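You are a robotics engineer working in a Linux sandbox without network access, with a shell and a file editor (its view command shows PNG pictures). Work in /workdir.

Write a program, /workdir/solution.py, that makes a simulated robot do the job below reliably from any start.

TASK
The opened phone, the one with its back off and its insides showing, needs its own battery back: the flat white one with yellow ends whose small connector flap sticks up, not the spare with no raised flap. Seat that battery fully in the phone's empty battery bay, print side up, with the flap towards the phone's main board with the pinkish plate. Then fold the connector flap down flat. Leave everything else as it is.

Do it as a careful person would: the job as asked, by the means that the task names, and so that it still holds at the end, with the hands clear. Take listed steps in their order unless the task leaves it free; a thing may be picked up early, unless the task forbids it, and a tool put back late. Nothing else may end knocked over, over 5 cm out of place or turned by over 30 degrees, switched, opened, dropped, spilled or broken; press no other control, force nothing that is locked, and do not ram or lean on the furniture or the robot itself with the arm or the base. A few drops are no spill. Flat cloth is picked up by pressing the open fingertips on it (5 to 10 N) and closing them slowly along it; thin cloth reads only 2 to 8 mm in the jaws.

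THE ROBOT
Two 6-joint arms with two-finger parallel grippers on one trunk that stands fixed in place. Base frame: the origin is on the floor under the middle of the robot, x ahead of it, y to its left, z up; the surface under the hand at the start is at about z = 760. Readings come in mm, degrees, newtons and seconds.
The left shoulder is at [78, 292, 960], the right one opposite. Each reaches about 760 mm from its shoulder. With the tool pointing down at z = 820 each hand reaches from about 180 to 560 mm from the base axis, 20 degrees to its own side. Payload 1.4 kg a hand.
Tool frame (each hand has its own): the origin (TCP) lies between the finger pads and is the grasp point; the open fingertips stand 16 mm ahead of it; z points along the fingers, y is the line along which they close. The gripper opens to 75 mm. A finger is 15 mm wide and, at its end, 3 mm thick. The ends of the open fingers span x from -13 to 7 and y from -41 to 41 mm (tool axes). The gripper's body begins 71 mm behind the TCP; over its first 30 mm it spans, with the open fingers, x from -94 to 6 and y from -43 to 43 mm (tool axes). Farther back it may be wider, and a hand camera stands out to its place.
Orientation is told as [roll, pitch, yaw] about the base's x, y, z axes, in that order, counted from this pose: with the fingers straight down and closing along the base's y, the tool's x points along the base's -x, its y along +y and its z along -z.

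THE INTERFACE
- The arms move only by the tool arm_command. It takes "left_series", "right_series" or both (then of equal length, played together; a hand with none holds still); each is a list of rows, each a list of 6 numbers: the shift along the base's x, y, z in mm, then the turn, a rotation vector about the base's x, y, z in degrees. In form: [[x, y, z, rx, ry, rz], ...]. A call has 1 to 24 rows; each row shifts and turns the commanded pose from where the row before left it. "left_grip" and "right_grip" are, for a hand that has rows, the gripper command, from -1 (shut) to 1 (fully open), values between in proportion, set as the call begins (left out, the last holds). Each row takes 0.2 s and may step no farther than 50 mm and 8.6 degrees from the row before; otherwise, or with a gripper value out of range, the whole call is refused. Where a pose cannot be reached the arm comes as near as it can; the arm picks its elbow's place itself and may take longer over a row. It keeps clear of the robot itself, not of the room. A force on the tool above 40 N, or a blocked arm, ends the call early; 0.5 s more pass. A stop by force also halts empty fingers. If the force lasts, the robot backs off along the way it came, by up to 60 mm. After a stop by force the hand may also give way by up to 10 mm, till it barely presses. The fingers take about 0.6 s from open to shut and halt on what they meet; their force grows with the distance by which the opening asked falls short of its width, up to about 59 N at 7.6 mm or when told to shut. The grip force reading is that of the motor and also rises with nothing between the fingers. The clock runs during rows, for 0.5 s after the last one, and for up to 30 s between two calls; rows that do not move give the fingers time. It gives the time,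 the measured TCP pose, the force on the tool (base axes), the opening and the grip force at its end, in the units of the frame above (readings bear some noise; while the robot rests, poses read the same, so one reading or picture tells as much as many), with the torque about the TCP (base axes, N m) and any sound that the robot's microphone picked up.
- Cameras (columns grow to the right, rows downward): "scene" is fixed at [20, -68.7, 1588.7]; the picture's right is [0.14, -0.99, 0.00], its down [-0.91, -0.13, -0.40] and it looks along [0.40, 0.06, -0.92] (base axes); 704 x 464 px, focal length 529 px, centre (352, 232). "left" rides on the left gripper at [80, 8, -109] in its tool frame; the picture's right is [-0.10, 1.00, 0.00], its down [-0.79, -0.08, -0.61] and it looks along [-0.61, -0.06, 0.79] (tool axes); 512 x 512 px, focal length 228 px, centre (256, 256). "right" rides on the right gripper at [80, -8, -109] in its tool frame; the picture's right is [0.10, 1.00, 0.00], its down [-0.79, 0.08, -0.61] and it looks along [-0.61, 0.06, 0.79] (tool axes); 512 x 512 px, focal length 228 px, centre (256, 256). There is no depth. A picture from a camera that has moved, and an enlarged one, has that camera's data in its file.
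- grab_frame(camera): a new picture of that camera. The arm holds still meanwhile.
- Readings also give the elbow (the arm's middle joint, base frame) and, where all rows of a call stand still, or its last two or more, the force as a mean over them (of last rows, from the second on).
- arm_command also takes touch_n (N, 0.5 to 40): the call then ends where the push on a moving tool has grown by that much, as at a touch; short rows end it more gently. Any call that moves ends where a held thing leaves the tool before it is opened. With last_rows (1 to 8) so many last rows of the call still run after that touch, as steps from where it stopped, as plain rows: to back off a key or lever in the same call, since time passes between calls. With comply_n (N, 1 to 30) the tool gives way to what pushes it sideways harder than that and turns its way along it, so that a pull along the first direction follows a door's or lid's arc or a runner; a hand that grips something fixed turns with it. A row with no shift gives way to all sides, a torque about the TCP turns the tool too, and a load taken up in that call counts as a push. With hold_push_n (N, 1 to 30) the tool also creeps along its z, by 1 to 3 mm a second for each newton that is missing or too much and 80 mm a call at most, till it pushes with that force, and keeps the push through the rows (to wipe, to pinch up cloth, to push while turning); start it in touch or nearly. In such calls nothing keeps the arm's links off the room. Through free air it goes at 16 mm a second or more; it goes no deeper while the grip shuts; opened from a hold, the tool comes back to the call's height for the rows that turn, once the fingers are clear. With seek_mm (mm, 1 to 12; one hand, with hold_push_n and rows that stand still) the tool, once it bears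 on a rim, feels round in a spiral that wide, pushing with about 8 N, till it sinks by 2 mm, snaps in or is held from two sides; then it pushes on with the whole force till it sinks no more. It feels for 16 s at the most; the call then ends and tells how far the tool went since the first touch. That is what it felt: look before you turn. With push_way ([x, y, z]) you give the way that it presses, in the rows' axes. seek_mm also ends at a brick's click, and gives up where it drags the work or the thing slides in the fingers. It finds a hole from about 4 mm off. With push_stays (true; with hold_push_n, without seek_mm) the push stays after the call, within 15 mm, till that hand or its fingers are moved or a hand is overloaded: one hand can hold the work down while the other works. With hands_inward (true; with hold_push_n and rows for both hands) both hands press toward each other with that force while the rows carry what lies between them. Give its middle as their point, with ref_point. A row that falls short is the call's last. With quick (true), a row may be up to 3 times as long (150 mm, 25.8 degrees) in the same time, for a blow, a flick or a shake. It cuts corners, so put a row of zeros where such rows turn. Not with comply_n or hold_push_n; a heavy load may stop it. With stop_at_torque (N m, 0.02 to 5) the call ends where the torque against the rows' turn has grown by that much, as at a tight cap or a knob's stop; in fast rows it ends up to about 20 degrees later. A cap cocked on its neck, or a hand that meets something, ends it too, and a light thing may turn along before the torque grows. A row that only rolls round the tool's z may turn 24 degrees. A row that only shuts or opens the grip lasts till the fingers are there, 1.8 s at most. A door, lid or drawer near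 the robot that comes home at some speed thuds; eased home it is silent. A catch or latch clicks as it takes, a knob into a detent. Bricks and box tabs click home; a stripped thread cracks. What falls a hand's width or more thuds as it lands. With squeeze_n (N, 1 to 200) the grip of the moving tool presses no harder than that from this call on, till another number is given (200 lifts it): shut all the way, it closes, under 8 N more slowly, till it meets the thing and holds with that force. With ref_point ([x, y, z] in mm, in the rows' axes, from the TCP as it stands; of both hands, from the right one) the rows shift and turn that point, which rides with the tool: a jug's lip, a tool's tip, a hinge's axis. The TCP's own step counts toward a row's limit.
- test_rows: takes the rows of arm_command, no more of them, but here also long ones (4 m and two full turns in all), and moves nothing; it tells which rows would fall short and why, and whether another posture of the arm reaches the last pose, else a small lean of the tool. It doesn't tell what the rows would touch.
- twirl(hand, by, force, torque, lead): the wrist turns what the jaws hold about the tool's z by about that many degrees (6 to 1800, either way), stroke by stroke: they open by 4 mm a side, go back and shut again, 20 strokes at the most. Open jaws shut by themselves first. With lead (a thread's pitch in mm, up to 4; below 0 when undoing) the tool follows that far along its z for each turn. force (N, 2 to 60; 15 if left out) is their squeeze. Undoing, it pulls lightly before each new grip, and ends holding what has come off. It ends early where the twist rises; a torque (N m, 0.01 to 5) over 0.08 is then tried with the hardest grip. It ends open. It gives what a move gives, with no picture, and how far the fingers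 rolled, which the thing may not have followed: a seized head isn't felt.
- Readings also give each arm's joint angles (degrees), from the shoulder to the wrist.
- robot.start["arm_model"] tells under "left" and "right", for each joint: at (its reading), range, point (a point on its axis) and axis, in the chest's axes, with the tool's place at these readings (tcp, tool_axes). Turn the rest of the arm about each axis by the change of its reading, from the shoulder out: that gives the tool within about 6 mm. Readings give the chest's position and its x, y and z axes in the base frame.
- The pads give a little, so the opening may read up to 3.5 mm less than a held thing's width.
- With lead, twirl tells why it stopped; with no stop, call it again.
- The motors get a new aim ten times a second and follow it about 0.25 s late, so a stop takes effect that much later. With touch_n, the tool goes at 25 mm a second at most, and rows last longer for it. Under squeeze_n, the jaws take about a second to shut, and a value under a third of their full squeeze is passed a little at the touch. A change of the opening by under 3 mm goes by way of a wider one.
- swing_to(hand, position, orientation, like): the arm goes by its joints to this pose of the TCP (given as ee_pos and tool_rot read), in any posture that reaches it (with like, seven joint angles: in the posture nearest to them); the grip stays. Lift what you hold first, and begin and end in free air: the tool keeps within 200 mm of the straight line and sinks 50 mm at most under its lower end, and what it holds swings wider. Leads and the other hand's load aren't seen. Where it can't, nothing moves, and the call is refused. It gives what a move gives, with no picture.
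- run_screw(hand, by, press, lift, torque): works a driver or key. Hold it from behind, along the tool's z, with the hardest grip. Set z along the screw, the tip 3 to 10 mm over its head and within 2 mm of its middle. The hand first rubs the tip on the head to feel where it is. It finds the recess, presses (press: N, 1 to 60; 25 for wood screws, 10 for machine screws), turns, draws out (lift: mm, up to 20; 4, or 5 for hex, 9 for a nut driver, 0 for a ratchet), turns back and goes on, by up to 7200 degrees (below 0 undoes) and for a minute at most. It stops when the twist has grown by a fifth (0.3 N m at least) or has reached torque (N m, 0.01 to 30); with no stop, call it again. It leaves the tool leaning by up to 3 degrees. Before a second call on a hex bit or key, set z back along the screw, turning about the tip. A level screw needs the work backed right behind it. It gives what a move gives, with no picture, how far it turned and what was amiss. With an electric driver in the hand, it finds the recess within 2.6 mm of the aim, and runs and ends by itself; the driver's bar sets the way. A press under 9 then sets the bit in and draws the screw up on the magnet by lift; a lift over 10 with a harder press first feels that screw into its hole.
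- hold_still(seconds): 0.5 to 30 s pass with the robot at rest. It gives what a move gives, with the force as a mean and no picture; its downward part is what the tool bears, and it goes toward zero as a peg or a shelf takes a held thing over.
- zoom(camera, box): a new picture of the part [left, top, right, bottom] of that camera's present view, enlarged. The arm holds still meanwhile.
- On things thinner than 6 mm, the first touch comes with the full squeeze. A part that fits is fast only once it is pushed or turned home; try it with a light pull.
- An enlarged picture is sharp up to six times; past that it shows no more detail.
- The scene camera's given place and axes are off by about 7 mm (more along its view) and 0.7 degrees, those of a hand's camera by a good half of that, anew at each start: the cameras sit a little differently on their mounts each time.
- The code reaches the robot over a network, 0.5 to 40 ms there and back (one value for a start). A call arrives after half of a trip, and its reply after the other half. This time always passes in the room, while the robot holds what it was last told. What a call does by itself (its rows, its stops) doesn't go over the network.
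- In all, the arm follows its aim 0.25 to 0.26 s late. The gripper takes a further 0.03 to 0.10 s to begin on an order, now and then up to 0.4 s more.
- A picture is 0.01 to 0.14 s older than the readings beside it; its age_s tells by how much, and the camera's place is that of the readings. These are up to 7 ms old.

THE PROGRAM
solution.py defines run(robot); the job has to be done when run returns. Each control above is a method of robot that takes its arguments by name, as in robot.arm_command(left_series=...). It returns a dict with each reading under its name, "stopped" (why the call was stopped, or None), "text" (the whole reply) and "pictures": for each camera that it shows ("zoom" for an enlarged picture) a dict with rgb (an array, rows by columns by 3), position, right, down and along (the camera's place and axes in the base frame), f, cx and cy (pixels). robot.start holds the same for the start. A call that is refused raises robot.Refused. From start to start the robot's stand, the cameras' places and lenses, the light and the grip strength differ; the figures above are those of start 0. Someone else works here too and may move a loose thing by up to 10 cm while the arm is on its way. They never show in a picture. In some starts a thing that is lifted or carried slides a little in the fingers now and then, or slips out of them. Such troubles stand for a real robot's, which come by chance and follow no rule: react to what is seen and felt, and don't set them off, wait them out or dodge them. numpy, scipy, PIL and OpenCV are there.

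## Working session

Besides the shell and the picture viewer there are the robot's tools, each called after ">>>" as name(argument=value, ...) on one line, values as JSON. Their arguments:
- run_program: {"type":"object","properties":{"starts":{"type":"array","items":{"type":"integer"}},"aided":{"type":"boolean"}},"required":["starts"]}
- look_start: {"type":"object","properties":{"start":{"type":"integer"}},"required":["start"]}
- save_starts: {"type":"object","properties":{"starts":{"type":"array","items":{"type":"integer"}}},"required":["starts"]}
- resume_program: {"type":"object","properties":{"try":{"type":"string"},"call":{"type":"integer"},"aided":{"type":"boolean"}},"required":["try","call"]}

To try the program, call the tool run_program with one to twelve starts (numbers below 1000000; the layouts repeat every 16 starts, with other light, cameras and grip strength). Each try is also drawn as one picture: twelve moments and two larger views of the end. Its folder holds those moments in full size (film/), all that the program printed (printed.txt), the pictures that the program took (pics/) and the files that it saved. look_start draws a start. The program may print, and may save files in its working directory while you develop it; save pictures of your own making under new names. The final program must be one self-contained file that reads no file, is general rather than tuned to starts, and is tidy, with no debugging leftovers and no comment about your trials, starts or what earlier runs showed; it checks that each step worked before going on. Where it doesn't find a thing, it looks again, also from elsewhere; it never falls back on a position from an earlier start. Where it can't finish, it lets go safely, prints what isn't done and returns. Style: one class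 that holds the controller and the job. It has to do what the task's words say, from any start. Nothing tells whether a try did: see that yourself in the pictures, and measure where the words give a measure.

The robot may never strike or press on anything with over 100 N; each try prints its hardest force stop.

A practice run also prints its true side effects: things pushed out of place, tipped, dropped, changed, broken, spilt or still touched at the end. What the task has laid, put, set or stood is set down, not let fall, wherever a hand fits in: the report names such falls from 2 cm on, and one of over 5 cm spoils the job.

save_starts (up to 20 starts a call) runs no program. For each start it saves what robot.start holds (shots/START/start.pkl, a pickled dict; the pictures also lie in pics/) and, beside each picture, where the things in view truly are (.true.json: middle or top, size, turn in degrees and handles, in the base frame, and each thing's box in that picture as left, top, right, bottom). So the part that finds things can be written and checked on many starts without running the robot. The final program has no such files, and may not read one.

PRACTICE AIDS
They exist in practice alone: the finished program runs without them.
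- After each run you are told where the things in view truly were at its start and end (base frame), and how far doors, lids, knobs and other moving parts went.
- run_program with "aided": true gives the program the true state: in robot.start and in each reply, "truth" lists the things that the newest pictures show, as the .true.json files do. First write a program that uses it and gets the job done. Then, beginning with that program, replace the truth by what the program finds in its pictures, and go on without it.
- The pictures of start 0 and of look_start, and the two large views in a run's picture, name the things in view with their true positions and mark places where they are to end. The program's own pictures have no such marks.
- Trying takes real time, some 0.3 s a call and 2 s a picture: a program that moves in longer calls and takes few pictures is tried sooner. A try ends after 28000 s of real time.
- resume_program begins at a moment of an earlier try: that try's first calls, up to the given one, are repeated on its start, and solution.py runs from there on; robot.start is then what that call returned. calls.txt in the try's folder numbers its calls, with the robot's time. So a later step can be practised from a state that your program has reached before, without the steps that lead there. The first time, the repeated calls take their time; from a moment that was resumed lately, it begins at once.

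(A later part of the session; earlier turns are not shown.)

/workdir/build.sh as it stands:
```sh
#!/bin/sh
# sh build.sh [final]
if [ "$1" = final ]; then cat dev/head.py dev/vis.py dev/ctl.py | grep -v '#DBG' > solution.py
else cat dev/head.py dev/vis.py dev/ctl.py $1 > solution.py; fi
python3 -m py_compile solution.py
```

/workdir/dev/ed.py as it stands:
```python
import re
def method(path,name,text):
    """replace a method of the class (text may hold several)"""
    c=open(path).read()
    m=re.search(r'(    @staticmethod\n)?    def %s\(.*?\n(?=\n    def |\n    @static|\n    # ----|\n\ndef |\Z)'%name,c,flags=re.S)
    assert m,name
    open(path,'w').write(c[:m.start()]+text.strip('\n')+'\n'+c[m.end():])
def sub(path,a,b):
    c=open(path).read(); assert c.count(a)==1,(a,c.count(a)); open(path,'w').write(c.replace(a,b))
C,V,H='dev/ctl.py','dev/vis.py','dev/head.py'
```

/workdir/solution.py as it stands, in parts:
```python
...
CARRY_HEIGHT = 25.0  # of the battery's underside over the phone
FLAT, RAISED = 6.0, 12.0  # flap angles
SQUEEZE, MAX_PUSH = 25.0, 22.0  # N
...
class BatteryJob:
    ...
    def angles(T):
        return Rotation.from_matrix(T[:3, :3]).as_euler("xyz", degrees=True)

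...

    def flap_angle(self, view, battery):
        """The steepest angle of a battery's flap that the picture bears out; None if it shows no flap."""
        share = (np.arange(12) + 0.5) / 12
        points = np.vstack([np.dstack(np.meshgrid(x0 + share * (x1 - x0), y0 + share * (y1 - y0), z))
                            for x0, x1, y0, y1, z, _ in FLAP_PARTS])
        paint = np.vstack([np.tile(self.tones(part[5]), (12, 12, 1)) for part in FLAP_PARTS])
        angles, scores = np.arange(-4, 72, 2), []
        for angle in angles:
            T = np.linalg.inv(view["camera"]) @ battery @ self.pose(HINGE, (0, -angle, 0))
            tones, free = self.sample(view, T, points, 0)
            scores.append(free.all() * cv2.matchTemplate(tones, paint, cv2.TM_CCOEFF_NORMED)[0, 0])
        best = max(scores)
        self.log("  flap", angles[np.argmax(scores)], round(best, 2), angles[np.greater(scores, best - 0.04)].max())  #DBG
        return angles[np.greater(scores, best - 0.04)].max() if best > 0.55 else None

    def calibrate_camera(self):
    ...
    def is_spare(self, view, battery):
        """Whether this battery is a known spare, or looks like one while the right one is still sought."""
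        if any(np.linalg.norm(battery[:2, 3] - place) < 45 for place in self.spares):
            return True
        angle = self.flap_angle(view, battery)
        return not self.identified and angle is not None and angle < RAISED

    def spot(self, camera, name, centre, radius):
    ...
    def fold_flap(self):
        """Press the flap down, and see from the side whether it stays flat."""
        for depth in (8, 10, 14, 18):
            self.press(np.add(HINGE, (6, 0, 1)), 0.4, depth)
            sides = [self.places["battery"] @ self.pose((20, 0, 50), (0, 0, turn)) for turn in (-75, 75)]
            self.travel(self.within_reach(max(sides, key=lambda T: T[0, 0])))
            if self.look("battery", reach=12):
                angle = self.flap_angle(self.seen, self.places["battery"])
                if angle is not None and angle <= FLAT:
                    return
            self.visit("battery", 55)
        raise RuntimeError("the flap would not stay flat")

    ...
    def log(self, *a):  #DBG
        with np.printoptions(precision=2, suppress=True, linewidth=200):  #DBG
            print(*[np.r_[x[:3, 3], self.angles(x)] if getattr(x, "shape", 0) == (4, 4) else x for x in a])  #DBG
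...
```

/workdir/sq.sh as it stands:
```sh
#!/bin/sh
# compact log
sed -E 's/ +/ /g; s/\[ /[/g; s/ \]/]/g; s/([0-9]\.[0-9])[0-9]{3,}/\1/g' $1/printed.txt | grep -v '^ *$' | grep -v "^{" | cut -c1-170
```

>>> run_program(starts=[21,25,26,27])

```text
start 21: the program ran to its end; ended at 130 s after 124 calls; force stops 0; side effects: none; picture: runs/012_start21/film.png
truly, at the start (base frame, mm): opened phone middle [350.0, 37.0, 766.0], turned -101.0 degrees; multimeter dial middle [341.0, -225.0, 801.0], turned to 0.0 degrees (shut 0.0, open 225.0); multimeter hold button middle [371.0, -208.0, 799.0], slid to -0.0 (shut 0.0, open 2.0); glue tube cap middle [323.0, -136.0, 772.0], turned -171.0 degrees; black test lead middle [263.0, -212.0, 787.0]; dark blue phone middle [503.0, -142.0, 903.0], turned -120.0 degrees; black test probe middle [384.0, -179.0, 769.0], turned 179.0 degrees; multimeter light button middle [368.0, -247.0, 799.0], slid to -0.0 (shut 0.0, open 2.0); screen glue tube middle [388.0, -125.0, 771.0], turned -171.0 degrees; multimeter middle [347.0, -226.0, 787.0], turned -95.0 degrees; red test probe middle [404.0, -158.0, 766.0], turned -160.0 degrees; brass nozzle middle [428.0, -168.0, 766.0], turned -134.0 degrees; screen film middle [351.0, 42.0, 762.0], turned -101.0 degrees; left mouse button middle [340.0, -285.0, 786.0], turned to -0.0 degrees (shut 0.0, open 1.0); looped white cable middle [433.0, -56.0, 770.0]; red rubber work mat middle [389.0, 35.0, 761.0], turned -90.0 degrees
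truly, at the end (base frame, mm): opened phone middle [350.0, 37.0, 766.0], turned -101.0 degrees; battery connector middle [361.0, 77.0, 771.0], turned to -0.4 degrees (shut 0.0, open 70.0); black test lead middle [263.0, -212.0, 787.0]; multimeter dial middle [341.0, -225.0, 801.0], turned to 0.0 degrees (shut 0.0, open 225.0); multimeter light button middle [368.0, -247.0, 799.0], slid to -0.0 (shut 0.0, open 2.0); multimeter hold button middle [371.0, -208.0, 799.0], slid to -0.0 (shut 0.0, open 2.0); left mouse button middle [340.0, -285.0, 786.0], turned to -0.0 degrees (shut 0.0, open 1.0); multimeter middle [347.0, -226.0, 787.0], turned -95.0 degrees; mouse wheel middle [345.0, -295.0, 782.0], turned to 0.0 degrees (shut 0.0, open 360.0); right mouse button middle [342.0, -307.0, 786.0], turned to -0.0 degrees (shut 0.0, open 1.0); computer mouse middle [317.0, -299.0, 777.0], turned -83.0 degrees; solder reel middle [425.0, 283.0, 778.0], turned -90.0 degrees; glue tube cap middle [323.0, -136.0, 772.0], turned -171.0 degrees; black test probe middle [384.0, -179.0, 769.0], turned 179.0 degrees; dark blue phone middle [503.0, -142.0, 903.0], turned -120.0 degrees; red test probe middle [404.0, -158.0, 766.0], turned -160.0 degrees
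truly, parts that move: multimeter dial turns from 0 (shut) to 225 (open) degrees: 0 at the start, 0 to 0 on the way, 0 at the end; multimeter hold button slides from 0 (shut) to 2 (open) mm: -0 at the start, -0 to -0 on the way, -0 at the end; multimeter light button slides from 0 (shut) to 2 (open) mm: -0 at the start, -0 to -0 on the way, -0 at the end; left mouse button turns from 0 (shut) to 1 (open) degrees: -0 at the start, -0 to -0 on the way, -0 at the end; mouse wheel turns from 0 (shut) to 360 (open) degrees: 0 at the start, 0 to 0 on the way, 0 at the end; right mouse button turns from 0 (shut) to 1 (open) degrees: -0 at the start, -0 to -0 on the way, -0 at the end; battery connector turns from 0 (shut) to 70 (open) degrees: 40 at the start, -0.6 to 40 on the way, -0.4 at the end; opened phone volume button slides from 0 (shut) to 1 (open) mm: -0 at the start, -0 to -0 on the way, -0 at the end
 120.3 [356.35  85.57 799.31  -0.23  -0.29  76.65] lag [-2.  -0.2 -2.3] [-4.7, -5.7, -0.4] 0.8 0.1 
    . 124.1 [340.47  58.44 815.24  -0.79   0.79   2.  ] lag [ 3.  -0.7  5.8] [3.0, 2.6, -1.1] 0.8 0.0 
  fit battery 12 1.0 [345.08  35.2  774.56  -0.63  -0.19  76.29]
  flap 0 0.89 6
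in bay [ 1.03 -3.72  2.09 -0.73 -0.15 -0.21] [ 0.75 -1.64] [2.38 1.57 2.61 1.8 ]
  fit battery 3 1.0 [345.06  35.19 774.51  -0.62  -0.18  76.3 ]
  fit phone 3 0.33 [338.95  36.27 774.29   1.29  -0.66  76.36]
  fit phone 6 0.98 [345.03  34.94 774.62  -0.44  -0.17  76.26]
in bay [ 0.25  0.03 -0.11 -0.18 -0.01  0.03] [1.63 2.2 ] [-0.02 -0.22 -0.   -0.19]
The battery is seated and its flap lies flat.
    . 126.0 [338.46  58.33 855.25  -1.18   1.19   1.88] lag [ 1.9 -0.   4.8] [-4.1, -4.7, -0.4] 0.8 0.0 
    . 127.5 [260.87  60.34 915.35  -0.17   0.4    0.63] lag [-1.  -2.1  4.7] [4.6, 5.3, 0.5] 0.8 0.0 
    . 130.5 [ 261.34 -218.23  988.44   -0.46    0.17   -0.17] lag [-1.4 -1.9  1.6] [3.0, 1.9, 1.4] 0.8 0.2

start 25: the program ran to its end; ended at 146 s after 143 calls; force stops 0; side effects: none; picture: runs/012_start25/film.png
truly, at the start (base frame, mm): opened phone middle [300.0, -13.0, 766.0], turned -101.0 degrees; battery connector middle [493.0, -25.0, 788.0], turned to 40.0 degrees (shut 0.0, open 70.0); dark blue phone middle [453.0, -192.0, 903.0], turned -120.0 degrees; phone stand middle [456.0, -194.0, 835.0], turned -120.0 degrees; looped white cable middle [383.0, -106.0, 770.0]; screen glue tube middle [338.0, -175.0, 771.0], turned -171.0 degrees; flux tin middle [399.0, -116.0, 768.0], turned -90.0 degrees; multimeter hold button middle [321.0, -258.0, 799.0], slid to -0.0 (shut 0.0, open 2.0); red test probe middle [354.0, -208.0, 766.0], turned -160.0 degrees; red needle pick middle [435.0, -123.0, 765.0], turned -147.0 degrees; brass nozzle middle [378.0, -218.0, 766.0], turned -134.0 degrees; black test probe middle [334.0, -229.0, 769.0], turned 179.0 degrees; glue tube cap middle [273.0, -186.0, 772.0], turned -171.0 degrees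; small black battery middle [459.0, -153.0, 768.0], turned -106.0 degrees; SIM tray middle [466.0, -154.0, 771.0], turned -111.0 degrees; yellow jumper wire spool middle [405.0, -242.0, 769.0], turned -90.0 degrees
truly, at the end (base frame, mm): opened phone middle [300.0, -13.0, 766.0], turned -101.0 degrees; battery connector middle [312.0, 26.0, 771.0], turned to -0.2 degrees (shut 0.0, open 70.0); multimeter dial middle [291.0, -275.0, 801.0], turned to 0.0 degrees (shut 0.0, open 225.0); dark blue phone middle [453.0, -192.0, 903.0], turned -120.0 degrees; multimeter hold button middle [321.0, -258.0, 799.0], slid to -0.0 (shut 0.0, open 2.0); multimeter light button middle [318.0, -297.0, 799.0], slid to -0.0 (shut 0.0, open 2.0); black test lead middle [213.0, -262.0, 787.0]; multimeter middle [297.0, -276.0, 787.0], turned -95.0 degrees; glue tube cap middle [273.0, -186.0, 772.0], turned -171.0 degrees; solder reel middle [375.0, 233.0, 778.0], turned -90.0 degrees; black test probe middle [334.0, -229.0, 769.0], turned 179.0 degrees; left mouse button middle [290.0, -335.0, 786.0], turned to -0.0 degrees (shut 0.0, open 1.0); screen glue tube middle [338.0, -175.0, 771.0], turned -171.0 degrees; red test probe middle [354.0, -208.0, 766.0], turned -160.0 degrees; mouse wheel middle [295.0, -345.0, 782.0], turned to 0.0 degrees (shut 0.0, open 360.0); right mouse button middle [292.0, -357.0, 786.0], turned to -0.0 degrees (shut 0.0, open 1.0)
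truly, parts that move: battery connector turns from 0 (shut) to 70 (open) degrees: 40 at the start, -0.2 to 40 on the way, -0.2 at the end; multimeter hold button slides from 0 (shut) to 2 (open) mm: -0 at the start, -0 to -0 on the way, -0 at the end; multimeter dial turns from 0 (shut) to 225 (open) degrees: 0 at the start, 0 to 0 on the way, 0 at the end; multimeter light button slides from 0 (shut) to 2 (open) mm: -0 at the start, -0 to -0 on the way, -0 at the end; left mouse button turns from 0 (shut) to 1 (open) degrees: -0 at the start, -0 to -0 on the way, -0 at the end; mouse wheel turns from 0 (shut) to 360 (open) degrees: 0 at the start, 0 to 0 on the way, 0 at the end; right mouse button turns from 0 (shut) to 1 (open) degrees: -0 at the start, -0 to -0 on the way, -0 at the end; opened phone volume button slides from 0 (shut) to 1 (open) mm: -0 at the start, -0 to -0 on the way, -0 at the end
ssed True -0.6558042712301813 [-1.37 -0.61  0.5  -0.05  0.2   0.06]
    . 136.3 [304.92  26.54 788.1    0.36   1.27  74.99] lag [1.  3.3 7.9] [0.3, -0.1, -1.7] 0.0 1.9 
    . 140.1 [293.97   3.27 815.81  -0.57   0.58   0.46] lag [1.2 0.2 4.2] [3.8, 4.2, -0.3] 0.0 1.8 
  fit battery 12 1.0 [295.9  -17.39 771.93  -0.31   0.02  74.71]
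  flap 0 0.92 4
in bay [ 1.99 -2.27  0.65 -0.3  -0.05 -1.34] [-0.82 -1.04] [0.78 0.45 0.86 0.53]
  fit battery 3 1.0 [295.88 -17.36 771.94  -0.34  -0.02  74.72]
  fit phone 3 0.98 [295.75 -17.58 772.14  -0.19  -0.01  75.87]
in bay [ 0.24 -0.07 -0.2  -0.14 -0.   -1.15] [1.03 1.3 ] [-0.12 -0.28 -0.11 -0.27]
The battery is seated and its flap lies flat.
    . 142.0 [293.58   2.98 854.72  -1.26   1.26   0.36] lag [0.2 0.1 5.3] [-0.6, -0.9, -1.3] 0.0 1.6 
    . 143.1 [263.29   1.22 914.81  -0.8    0.86   0.05] lag [-3.5  1.5  5.2] [5.0, 6.3, 0.6] 0.0 1.7 
    . 145.6 [ 263.87 -220.52  988.6    -0.57   -0.11    0.  ] lag [-3.8  0.4  1.4] [2.7, 1.9, 0.7] 0.0 1.7

start 26: the program ran to its end; ended at 98 s after 91 calls; force stops 0; side effects: none; picture: runs/012_start26/film.png
truly, at the start (base frame, mm): opened phone middle [300.0, 37.0, 766.0], turned -101.0 degrees; dark blue phone middle [453.0, -142.0, 903.0], turned -120.0 degrees; multimeter hold button middle [321.0, -208.0, 799.0], slid to -0.0 (shut 0.0, open 2.0); screen glue tube middle [338.0, -125.0, 771.0], turned -171.0 degrees; glue tube cap middle [273.0, -136.0, 772.0], turned -171.0 degrees; black test probe middle [334.0, -179.0, 769.0], turned 179.0 degrees; multimeter dial middle [291.0, -225.0, 801.0], turned to 0.0 degrees (shut 0.0, open 225.0); red test probe middle [354.0, -158.0, 766.0], turned -160.0 degrees; looped white cable middle [383.0, -56.0, 770.0]; phone stand middle [456.0, -144.0, 835.0], turned -120.0 degrees; brass nozzle middle [378.0, -168.0, 766.0], turned -134.0 degrees; flux tin middle [399.0, -66.0, 768.0], turned -90.0 degrees; multimeter light button middle [318.0, -247.0, 799.0], slid to -0.0 (shut 0.0, open 2.0); multimeter middle [297.0, -226.0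, 787.0], turned -95.0 degrees; red needle pick middle [435.0, -73.0, 765.0], turned -147.0 degrees; yellow jumper wire spool middle [405.0, -192.0, 769.0], turned -90.0 degrees
truly, at the end (base frame, mm): opened phone middle [300.0, 37.0, 766.0], turned -101.0 degrees; battery connector middle [311.0, 77.0, 771.0], turned to -0.1 degrees (shut 0.0, open 70.0); multimeter dial middle [291.0, -225.0, 801.0], turned to 0.0 degrees (shut 0.0, open 225.0); multimeter hold button middle [321.0, -208.0, 799.0], slid to -0.0 (shut 0.0, open 2.0); multimeter light button middle [318.0, -247.0, 799.0], slid to -0.0 (shut 0.0, open 2.0); black test lead middle [213.0, -212.0, 787.0]; multimeter middle [297.0, -226.0, 787.0], turned -95.0 degrees; left mouse button middle [290.0, -285.0, 786.0], turned to -0.0 degrees (shut 0.0, open 1.0); dark blue phone middle [453.0, -142.0, 903.0], turned -120.0 degrees; solder reel middle [375.0, 283.0, 778.0], turned -90.0 degrees; mouse wheel middle [295.0, -295.0, 782.0], turned to 0.0 degrees (shut 0.0, open 360.0); right mouse button middle [292.0, -307.0, 786.0], turned to -0.0 degrees (shut 0.0, open 1.0); computer mouse middle [267.0, -299.0, 777.0], turned -83.0 degrees; black test probe middle [334.0, -179.0, 769.0], turned 179.0 degrees; glue tube cap middle [273.0, -136.0, 772.0], turned -171.0 degrees; red test probe middle [354.0, -158.0, 766.0], turned -160.0 degrees
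truly, parts that move: multimeter hold button slides from 0 (shut) to 2 (open) mm: -0 at the start, -0 to -0 on the way, -0 at the end; multimeter dial turns from 0 (shut) to 225 (open) degrees: 0 at the start, 0 to 0 on the way, 0 at the end; multimeter light button slides from 0 (shut) to 2 (open) mm: -0 at the start, -0 to -0 on the way, -0 at the end; left mouse button turns from 0 (shut) to 1 (open) degrees: -0 at the start, -0 to -0 on the way, -0 at the end; mouse wheel turns from 0 (shut) to 360 (open) degrees: 0 at the start, 0 to 0 on the way, 0 at the end; right mouse button turns from 0 (shut) to 1 (open) degrees: -0 at the start, -0 to -0 on the way, -0 at the end; battery connector turns from 0 (shut) to 70 (open) degrees: 40 at the start, -0.1 to 40 on the way, -0.1 at the end; opened phone volume button slides from 0 (shut) to 1 (open) mm: -0 at the start, -0 to -0 on the way, -0 at the end
.99]
pressed True -0.4316427051368237 [-0.7  -0.43  0.26  0.21 -0.03  0.06]
    . 88.5 [305.8   76.95 788.12   0.63   1.04  79.89] lag [0.9 4.2 8.5] [0.5, 0.7, -2.6] 0.6 0.1 
    . 92.3 [295.99  52.22 816.35  -0.46   0.51   5.62] lag [2.4 1.1 4.6] [3.7, 5.3, -0.6] 0.6 0.1 
  fit battery 12 1.0 [296.77  31.03 774.7   -0.31  -0.11  79.59]
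  flap 2 0.92 4
in bay [-0.31 -2.06  2.66 -0.37  0.02  0.02] [1.58 0.18] [2.87 2.46 2.85 2.44]
  fit battery 3 1.0 [296.76  31.06 774.68  -0.32  -0.12  79.6 ]
  fit phone 3 0.98 [296.71  30.81 774.78  -0.21  -0.12  79.34]
in bay [ 0.25 -0.01 -0.1  -0.11 -0.    0.25] [1.51 2.05] [-0.05 -0.17 -0.04 -0.16]
The battery is seated and its flap lies flat.
    . 94.2 [294.44  49.43 855.36  -1.04   1.08   5.59] lag [1.4 2.6 4.6] [-2.3, -3.4, -2.2] 0.6 0.1 
    . 95.3 [263.39  49.16 916.05  -0.06   0.06   2.92] lag [-3.4  0.3  3.9] [4.3, 4.5, 0.3] 0.6 0.1 
    . 98.3 [ 261.46 -219.78  986.86   -0.29    0.52   -0.17] lag [-1.6 -0.3  3.1] [0.8, 0.8, 0.1] 0.6 0.1

start 27: the program ran to its end; ended at 109 s after 100 calls; force stops 0; side effects: none; picture: runs/012_start27/film.png
truly, at the start (base frame, mm): opened phone middle [350.0, 37.0, 766.0], turned -101.0 degrees; battery connector middle [543.0, 25.0, 788.0], turned to 40.0 degrees (shut 0.0, open 70.0); multimeter hold button middle [371.0, -208.0, 799.0], slid to -0.0 (shut 0.0, open 2.0); dark blue phone middle [503.0, -142.0, 903.0], turned -120.0 degrees; multimeter dial middle [341.0, -225.0, 801.0], turned to 0.0 degrees (shut 0.0, open 225.0); multimeter light button middle [368.0, -247.0, 799.0], slid to -0.0 (shut 0.0, open 2.0); black test probe middle [384.0, -179.0, 769.0], turned 179.0 degrees; multimeter middle [347.0, -226.0, 787.0], turned -95.0 degrees; glue tube cap middle [323.0, -136.0, 772.0], turned -171.0 degrees; screen glue tube middle [388.0, -125.0, 771.0], turned -171.0 degrees; red test probe middle [404.0, -158.0, 766.0], turned -160.0 degrees; black test lead middle [263.0, -212.0, 787.0]; brass nozzle middle [428.0, -168.0, 766.0], turned -134.0 degrees; phone stand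 middle [506.0, -144.0, 835.0], turned -120.0 degrees; left mouse button middle [340.0, -285.0, 786.0], turned to -0.0 degrees (shut 0.0, open 1.0); yellow jumper wire spool middle [455.0, -192.0, 769.0], turned -90.0 degrees
truly, at the end (base frame, mm): opened phone middle [350.0, 37.0, 766.0], turned -101.0 degrees; battery connector middle [361.0, 77.0, 771.0], turned to -0.1 degrees (shut 0.0, open 70.0); black test lead middle [263.0, -212.0, 787.0]; multimeter dial middle [341.0, -225.0, 801.0], turned to 0.0 degrees (shut 0.0, open 225.0); multimeter hold button middle [371.0, -208.0, 799.0], slid to -0.0 (shut 0.0, open 2.0); multimeter light button middle [368.0, -247.0, 799.0], slid to -0.0 (shut 0.0, open 2.0); multimeter middle [347.0, -226.0, 787.0], turned -95.0 degrees; left mouse button middle [340.0, -285.0, 786.0], turned to -0.0 degrees (shut 0.0, open 1.0); mouse wheel middle [345.0, -295.0, 782.0], turned to 0.0 degrees (shut 0.0, open 360.0); right mouse button middle [342.0, -307.0, 786.0], turned to -0.0 degrees (shut 0.0, open 1.0); computer mouse middle [317.0, -299.0, 777.0], turned -83.0 degrees; glue tube cap middle [323.0, -136.0, 772.0], turned -171.0 degrees; solder reel middle [425.0, 283.0, 778.0], turned -90.0 degrees; black test probe middle [384.0, -179.0, 769.0], turned 179.0 degrees; dark blue phone middle [503.0, -142.0, 903.0], turned -120.0 degrees; red test probe middle [404.0, -158.0, 766.0], turned -160.0 degrees
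truly, parts that move: battery connector turns from 0 (shut) to 70 (open) degrees: 40 at the start, -0.1 to 40 on the way, -0.1 at the end; multimeter hold button slides from 0 (shut) to 2 (open) mm: -0 at the start, -0 to -0 on the way, -0 at the end; multimeter dial turns from 0 (shut) to 225 (open) degrees: 0 at the start, 0 to 0 on the way, 0 at the end; multimeter light button slides from 0 (shut) to 2 (open) mm: -0 at the start, -0 to -0 on the way, -0 at the end; left mouse button turns from 0 (shut) to 1 (open) degrees: -0 at the start, -0 to -0 on the way, -0 at the end; mouse wheel turns from 0 (shut) to 360 (open) degrees: 0 at the start, 0 to 0 on the way, 0 at the end; right mouse button turns from 0 (shut) to 1 (open) degrees: -0 at the start, -0 to -0 on the way, -0 at the end; opened phone volume button slides from 0 (shut) to 1 (open) mm: -0 at the start, -0 to -0 on the way, -0 at the end
39780296094932 [ 1.27 -0.06  0.65 -0.33 -5.32  0.17]
    . 98.5 [365.67  74.6  788.49   0.28  -4.31  80.97] lag [-0.1  2.3  9.1] [2.6, 4.2, -1.1] 0.0 18.0 
    . 102.2 [356.94  48.49 815.13  -0.44   0.8    6.43] lag [ 0.9 -1.6  6.4] [8.1, 8.0, -0.7] 0.0 18.4 
  fit battery 12 1.0 [353.33  24.42 772.19   0.43   0.05  80.91]
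  flap 0 0.88 6
in bay [-1.05  0.6  -1.39  0.05  0.09 -0.11] [0.79 1.57] [-1.35 -1.29 -1.49 -1.44]
  fit battery 3 1.0 [353.3   24.41 772.16   0.44   0.05  80.92]
  fit phone 3 0.98 [353.26  24.16 772.28   0.59   0.07  80.88]
in bay [ 0.25 -0.   -0.13 -0.15 -0.01  0.04] [1.63 2.22] [-0.05 -0.22 -0.03 -0.2 ]
The battery is seated and its flap lies flat.
    . 104.1 [357.73  48.38 854.39   1.75  -1.59   6.26] lag [-0.9 -0.   5.6] [4.6, 3.6, 0.4] 0.0 18.2 
    . 105.7 [262.61  49.63 915.61  -0.17   0.12   3.21] lag [-2.6 -1.3  4.4] [-0.2, -2.0, -1.1] 0.0 18.7 
    . 108.7 [ 261.21 -216.46  989.01    0.17    0.46   -0.17] lag [-1.3 -3.5  1. ] [0.9, 1.6, -0.2] 0.0 18.4
```

```bash
cd /workdir && for s in 21 25 26 27; do echo == $s; sh sq.sh runs/012_start$s | grep -E "LIE|before grip|left the|heard|pressed|flap|held" | cut -c1-200; done
```

```text
== 21
 flap 42 0.81 46
LIE elsewhere
 flap 30 0.92 54
 flap 32 0.92 56
before grip [2.44 -1.41 0.47] [2.24 -1.41 -2.12 -0.03 -15.09 -0.27]
held [2.91 -0.02 -2.22 0. -14.69 -0.14]
 . 40.6 [347.33 31.34 807.17 0.24 -14. 74.39] lag [-3.6 4.3 4.3] [-2.1, -3.3, 0.8] 55.9 0.1 stopped in row 13 (right hand): the held thing left the tool; the commanded po
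LIE elsewhere
 flap 22 0.91 54
 flap 24 0.92 56
before grip [-0.97 -1.01 -0.8] [-0.97 -1.01 -3.9 0.06 0.11 -0.17]
held [-0.54 -0.02 -3.59 0.12 -0.02 -0.01]
held [-0.55 -0.02 -3.62 0.13 -0.02 -0.01]
held [-0.54 -0.02 -3.63 0.12 -0.08 -0.01]
held [-0.52 -0.03 -3.65 0.11 -0.1 -0.02]
LIE in
 . 94.9 [339.7 33.7 771.6 0.05 0.79 76.65] lag [-1. -0.2 -4.1] [-3.4, -5.6, 1.2] 0.8 0.0 heard: snap
pressed True -0.5 [-2.43 0.72 0.38 0.29 0.71 0.06]
 . 114.7 [354.19 85.06 773.61 -0.01 -0.2 76.76] lag [-3.1 -0.7 -15.9] [2.6, 2.0, 5.5] 0.8 0.1 heard: thud
pressed True -0.8 [-0.59 -1.22 0.56 -0.31 -0.22 0.09]
 flap 0 0.89 6
The battery is seated and its flap lies flat.
== 25
 flap 42 0.85 44
LIE elsewhere
 flap 20 0.93 52
 flap 28 0.91 54
before grip [-0.27 -1.27 0.7] [-0.27 -1.27 -3.8 0.13 0.64 -0.31]
held [-0.66 -0.06 -3.75 0.19 0.79 -0.24]
 . 36.5 [343.81 -24.15 799.71 1.09 1.14 54.41] lag [-50.3 3.5 3.4] [-2.7, -1.6, -0.6] 55.4 0.0 stopped in row 10 (right hand): the held thing left the tool; the commanded
 flap -4 0.81 46
LIE elsewhere
 flap 22 0.93 48
 flap 26 0.92 52
before grip [0.84 1.02 -0.29] [0.84 1.02 -3.39 0.17 -0.4 0.1]
held [0.76 -0.12 -3.42 0.22 -0.38 0.28]
 . 66.1 [297.25 -21.68 793.29 0.18 0.17 75.28] lag [-2.8 2. 7.3] [-0.3, -1.5, -0.6] 55.4 0.1 stopped in row 11 (right hand): the held thing left the tool; the commanded p
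LIE rim
LIE in
 . 111.9 [292.02 -19.14 770.7 -0.23 0.67 74.99] lag [-0.9 -0.4 -6.3] [-1.7, -1.6, 4.0] 0.0 2.7 heard: snap
pressed True -0.1 [-1.62 0.54 0.27 0.13 0.53 0.11]
 . 130.9 [306.07 29.99 772.49 0.05 0.27 75.1] lag [-2.9 -0.2 -11.1] [-1.9, -2.8, 5.5] 0.0 2.0 heard: thud
pressed True -0.6 [-1.37 -0.61 0.5 -0.05 0.2 0.06]
 flap 0 0.92 4
The battery is seated and its flap lies flat.
== 26
 flap 42 0.92 46
LIE elsewhere
 flap 22 0.92 52
 flap 26 0.94 52
before grip [0.81 -2.15 0.27] [0.79 -2.15 -3.72 0.24 -4.69 -0.25]
held [1.2 -0.08 -3.58 0.15 -4.34 -0.1]
held [1.22 -0.08 -3.61 0.15 -4.38 -0.09]
held [1.22 -0.07 -3.61 0.17 -4.38 -0.1]
held [1.24 -0.07 -3.61 0.13 -4.4 -0.1]
LIE in
 . 62.0 [292.62 30.49 770.91 -0.47 0.74 79.63] lag [-1.9 0.4 -7.3] [-1.2, -1.6, 3.0] 0.6 0.1 heard: snap
pressed True -0.2 [-2.2 0.88 0.01 -0.45 0.66 -0.27]
 . 82.9 [306.86 80.91 773.02 0.23 0.05 80.04] lag [-3.3 1.2 -14.8] [0.7, -0.6, 3.7] 0.6 0.0 heard: thud
pressed True -0.4 [-0.7 -0.43 0.26 0.21 -0.03 0.06]
 flap 2 0.92 4
The battery is seated and its flap lies flat.
== 27
 flap -4 0.93 46
LIE elsewhere
 flap 32 0.92 44
 flap 34 0.9 46
before grip [-0.49 -0.81 0.92] [-0.78 -0.81 -2.09 0.29 -19.67 0.11]
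before grip [-0.04 -0.67 0.81] [-0.32 -0.67 -2.04 0.25 -19.83 0.1]
held [-0.69 -0.04 -1.97 0.37 -19.99 0.02]
held [-0.65 -0.04 -2.01 0.37 -20.02 0.02]
held [-0.64 -0.04 -2.02 0.37 -20.02 0.02]
held [-0.62 -0.04 -2.03 0.38 -20.04 0.01]
LIE in
 . 74.5 [354.46 26.39 772.54 -0.06 0.4 81.32] lag [-1.3 -1.9 -7.6] [-4.0, -4.8, 3.3] 0.0 17.9 heard: snap
pressed True -0.1 [0.81 -0.07 0.16 -0.13 0.22 0.35]
 . 94.5 [365.65 77.13 774. -0.23 -5.21 81.16] lag [-4.1 -1.9 -15.4] [1.8, 2.1, 4.6] 0.0 18.4 heard: thud
pressed True -0.6 [1.27 -0.06 0.65 -0.33 -5.32 0.17]
 flap 0 0.88 6
The battery is seated and its flap lies flat.
```

View /workdir/runs/012_start25/film.png

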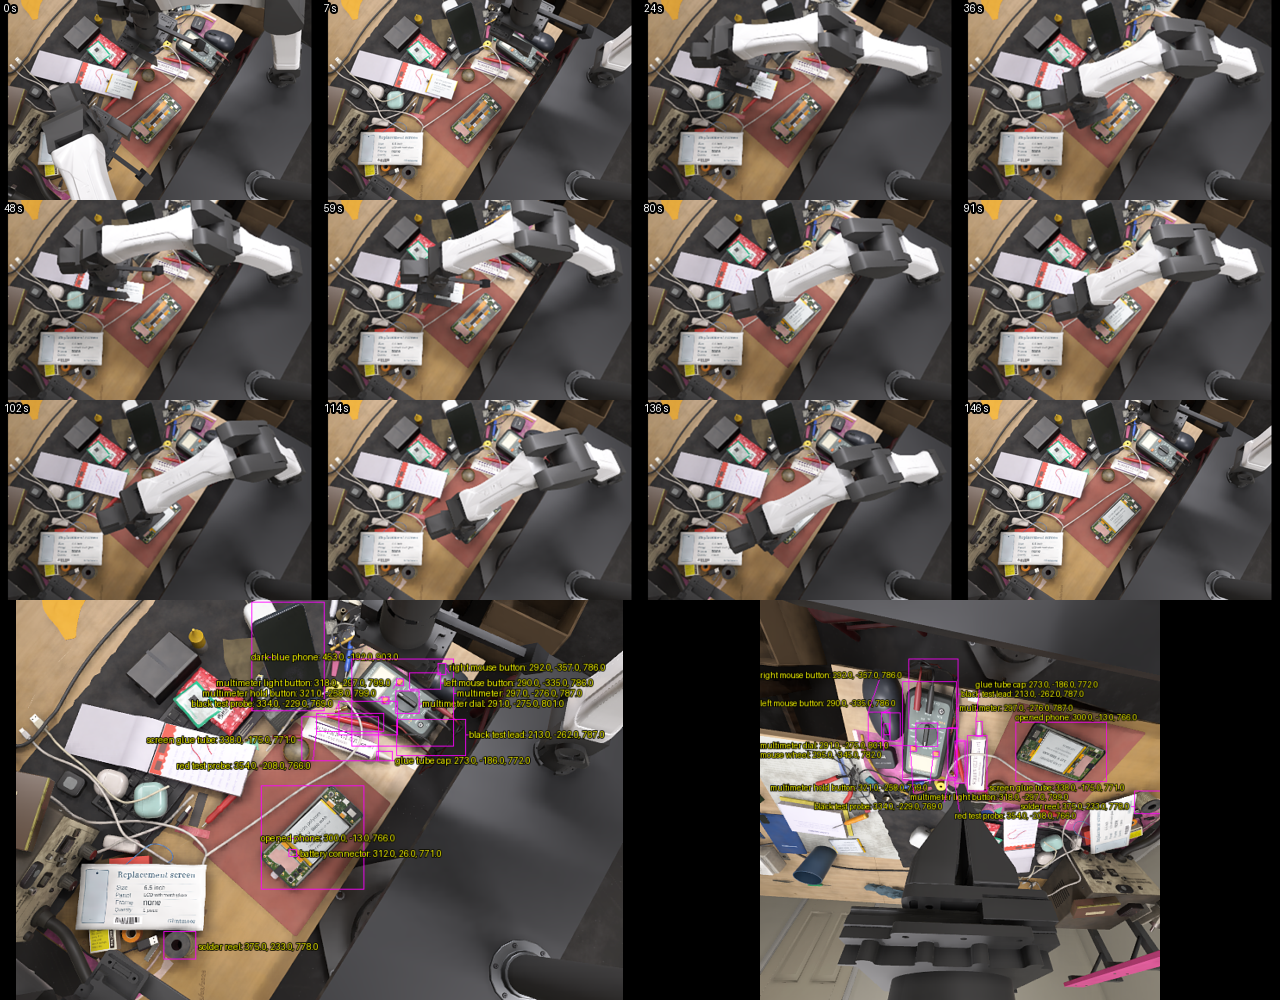

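```bash
cd /workdir && for d in runs/01[012]_*; do if grep -q "left the tool" $d/printed.txt; then echo == $d; sed -E 's/ +/ /g' $d/printed.txt | grep -B6 "left the tool" | cut -c1-330; fi; done; echo; for d in runs/01[012]_*; do echo $d $(sh sq.sh $d | grep -A2 "before grip" | grep " \. " | tail -1 | sed -E 's/.*\] //'); done
```

```text
== runs/010_start17
 . 38.6 [301.38 31. 790.78 0.17 -10.91 76.33] lag [-3.4 0.7 -5.3] [0.7, 0.1, 1.0] 63.2 21.7 
 . 39.8 [297.88 28.81 781.96 0.75 -10.43 76.43] lag [-2.1 1.9 -2.6] [-5.0, -6.7, -0.7] 63.2 21.7 
 fit battery 3 1.0 [297.77 28. 784.4 0.56 -0.47 76.97]
 fit phone 3 0.57 [296.5 27.4 771.19 1.66 -1.59 77.21]
held [ 0.79 0.05 -2.45 0.18 -9.96 -0.44]
in bay [ 1.24 -0.72 13.21 -1.1 1.11 -0.27] [0.53 1.32] [14.67 13.45 12.97 11.74]
 . 40.8 [299.07 28.64 780.66 0.86 -10.51 76.24] lag [-4. 1.3 -7.1] [-0.2, 0.9, 0.3] 43.4 0.0 stopped in row 1 (right hand): the held thing left the tool; the commanded pose is now the measured one stopped in row 1 (right hand): the held thing left the tool; the commanded pose is now the measured one
== runs/011_start17
 fit battery 3 1.0 [447.34 17.31 783.18 1.27 0.3 13.11]
before grip [ 0.98 -1.68 0.9 ] [ 0.81 -1.68 -2.58 0.21 -9.72 0.17]
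 . 36.9 [447.99 17.4 780.86 1.81 -9.54 12.95] lag [ -3.7 -1.5 -11. ] [-3.1, -2.5, 2.1] 63.2 21.9 
 . 38.9 [444.45 13.24 789.61 1.2 -8.11 12.95] lag [ 3.2 3.9 13.2] [-1.2, -0.3, -3.1] 63.2 22.4 
 fit battery 3 1.0 [444.41 13.15 792.22 0.92 0.75 13.24]
held [ 0.1 0.04 -2.61 0.27 -8.88 -0.11]
 . 41.2 [376.2 21.22 799.23 0.88 -9.1 44.03] lag [-75. 4.7 3.4] [-4.0, -4.8, 0.0] 55.3 0.1 stopped in row 8 (right hand): the held thing left the tool; the commanded pose is now the measured one stopped in row 8 (right hand): the held thing left the tool; the commanded pose is now the measured one
--
 fit battery 3 1.0 [433.73 11.87 780.67 1.45 -18.07 16.84]
before grip [ 1.19 2.36 -0.46] [ 1.19 2.36 -3.56 0.41 -0.41 0.28]
 . 67.9 [434.81 14.29 777.59 1.57 -18.28 17.22] lag [-3.5 -0.1 -4.7] [-2.1, -1.7, 1.4] 63.4 20.2 
 . 69.9 [431.36 9.87 790.37 0.85 -16.69 17.15] lag [ 3.1 4.1 12.4] [0.2, 1.3, -2.2] 63.4 20.3 
 fit battery 3 1.0 [429.11 9.16 793.23 0.14 -16.26 17.46]
held [ 1.46 -0. -3.41 0.63 -0.43 -0.3 ]
 . 73.6 [303.31 23.33 798.31 0.56 0.16 75.52] lag [-2.7 4.1 3.5] [-0.9, 0.2, 0.6] 55.7 0.2 stopped in row 13 (right hand): the held thing left the tool; the commanded pose is now the measured one stopped in row 13 (right hand): the held thing left the tool; the commanded pose is now the measured one
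== runs/011_start22
 fit battery 3 1.0 [446.48 -34.25 784.58 1.45 -0.23 15.32]
before grip [-0.99 -1.01 0.68] [-0.99 -1.01 -3.82 0.03 0.39 -0.44]
 . 30.5 [445.79 -34.68 780.43 1.88 0.08 14.9 ] lag [-0.6 -1.1 -6.3] [5.9, 2.5, 2.6] 63.2 23.9 
 . 32.3 [444.67 -35.17 796.74 1.68 0.56 14.96] lag [1. 0.4 4.9] [1.7, 0.8, -1.1] 63.2 24.3 
 fit battery 3 1.0 [445.7 -35.01 800.47 1.6 -0.28 15.48]
held [-1.06 0.01 -3.74 0.08 0.84 -0.52]
 . 35.4 [308.83 -22.36 799.41 0.58 1.03 72.49] lag [-11.1 0.4 1.9] [-0.4, -1.0, 0.3] 55.5 0.1 stopped in row 13 (right hand): the held thing left the tool; the commanded pose is now the measured one stopped in row 13 (right hand): the held thing left the tool; the commanded pose is now the measured one
== runs/012_start21
 fit battery 3 1.0 [495.4 21.18 787.55 1.6 -1.04 14.06]
before grip [ 2.44 -1.41 0.47] [ 2.24 -1.41 -2.12 -0.03 -15.09 -0.27]
 . 35.5 [498.14 21.13 785.64 1.61 -16.12 13.47] lag [-2.2 -0.6 -5.8] [-4.8, -3.3, 0.0] 63.2 20.5 
 . 37.2 [497.64 19.95 805.41 1.42 -15.73 13.45] lag [0.4 1.1 1.2] [-5.4, -4.2, -1.8] 63.2 20.4 
 fit battery 3 1.0 [494.79 19.21 807.58 1.39 -1.04 13.94]
held [ 2.91 -0.02 -2.22 0. -14.69 -0.14]
 . 40.6 [347.33 31.34 807.17 0.24 -14. 74.39] lag [-3.6 4.3 4.3] [-2.1, -3.3, 0.8] 55.9 0.1 stopped in row 13 (right hand): the held thing left the tool; the commanded pose is now the measured one stopped in row 13 (right hand): the held thing left the tool; the commanded pose is now the measured one
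== runs/012_start25
 fit battery 3 1.0 [445.83 -31.75 784.34 0.98 -0.64 12.9 ]
before grip [-0.27 -1.27 0.7 ] [-0.27 -1.27 -3.8 0.13 0.64 -0.31]
 . 32.1 [445.66 -32.39 780.62 1.42 0.02 12.59] lag [-0.5 -1.6 -7.5] [4.1, 1.9, 2.7] 63.4 22.3 
 . 33.9 [445.68 -32.7 798.52 1.43 0.31 12.6 ] lag [-0.1 0.3 3.2] [0.3, -0.6, -2.0] 63.4 21.8 
 fit battery 3 1.0 [446.29 -32.59 802.28 1.22 -0.48 12.82]
held [-0.66 -0.06 -3.75 0.19 0.79 -0.24]
 . 36.5 [343.81 -24.15 799.71 1.09 1.14 54.41] lag [-50.3 3.5 3.4] [-2.7, -1.6, -0.6] 55.4 0.0 stopped in row 10 (right hand): the held thing left the tool; the commanded pose is now the measured one stopped in row 10 (right hand): the held thing left the tool; the commanded pose is now the measured one
--
 fit battery 3 1.0 [415.29 -32.79 780.55 -0.03 -12.3 23.25]
before grip [ 0.84 1.02 -0.29] [ 0.84 1.02 -3.39 0.17 -0.4 0.1 ]
 . 61.1 [415.81 -30.85 777.31 0.01 -12.69 23.57] lag [-2. -0.1 -3.2] [-0.4, -1.0, 1.9] 63.2 21.2 
 . 62.8 [412.35 -35.03 789.12 -0.37 -11.07 23.4 ] lag [ 3.1 3.9 12.5] [0.0, 0.0, -3.3] 63.2 20.8 
 fit battery 3 1.0 [411.02 -35.44 792.34 -0.54 -10.72 23.12]
held [ 0.76 -0.12 -3.42 0.22 -0.38 0.28]
 . 66.1 [297.25 -21.68 793.29 0.18 0.17 75.28] lag [-2.8 2. 7.3] [-0.3, -1.5, -0.6] 55.4 0.1 stopped in row 11 (right hand): the held thing left the tool; the commanded pose is now the measured one stopped in row 11 (right hand): the held thing left the tool; the commanded pose is now the measured one

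runs/010_start17 67.4 22.7
runs/010_start18 63.4 23.2
runs/010_start19 63.0 25.2
runs/011_start17 63.4 20.3
runs/011_start20 75.1 0.1
runs/011_start21
runs/011_start22 63.5 24.2
runs/011_start23 63.2 21.6
runs/011_start24 63.2 26.8
runs/012_start21 63.2 21.9
runs/012_start25 63.2 20.8
runs/012_start26 63.3 24.5
runs/012_start27 63.0 25.0
```

```bash
cd /workdir && cat > /tmp/e2.py <<'EOF'
import sys; sys.path.insert(0,'dev')
from ed import *
sub(C,'''    def flap_angle(self, view, battery):
        """The steepest angle of a battery's flap that the picture bears out; None if it shows no flap."""''','''    def flap_angles(self, view, battery):
        """The angles of a battery's flap that suit the picture; none if it shows no flap."""''')
sub(C,'''        best = max(scores)
        self.log("  flap", angles[np.argmax(scores)], round(best, 2), angles[np.greater(scores, best - 0.04)].max())  #DBG
        return angles[np.greater(scores, best - 0.04)].max() if best > 0.55 else None
''','''        self.log("  flap", round(max(scores), 2), angles[np.greater(scores, max(scores) - 0.04)])  #DBG
        return angles[np.greater(scores, max(max(scores) - 0.04, 0.55))]
''')
sub(C,'''        angle = self.flap_angle(view, battery)
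        return not self.identified and angle is not None and angle < RAISED
''','''        angles = self.flap_angles(view, battery)
        return not self.identified and angles.size > 0 and angles.max() < RAISED
''')
sub(C,'''                angle = self.flap_angle(self.seen, self.places["battery"])
                if angle is not None and angle <= FLAT:
''','''                angles = self.flap_angles(self.seen, self.places["battery"])
                if angles.size > 0 and angles.mean() < FLAT:
''')
sub(H,'FLAT, RAISED = 6.0, 12.0','FLAT, RAISED = 5.0, 12.0')
EOF
python3 /tmp/e2.py && sh build.sh && grep -n "flap_angle" solution.py
```

```text
422:    def flap_angles(self, view, battery):
461:        angles = self.flap_angles(view, battery)
865:                angles = self.flap_angles(self.seen, self.places["battery"])
```

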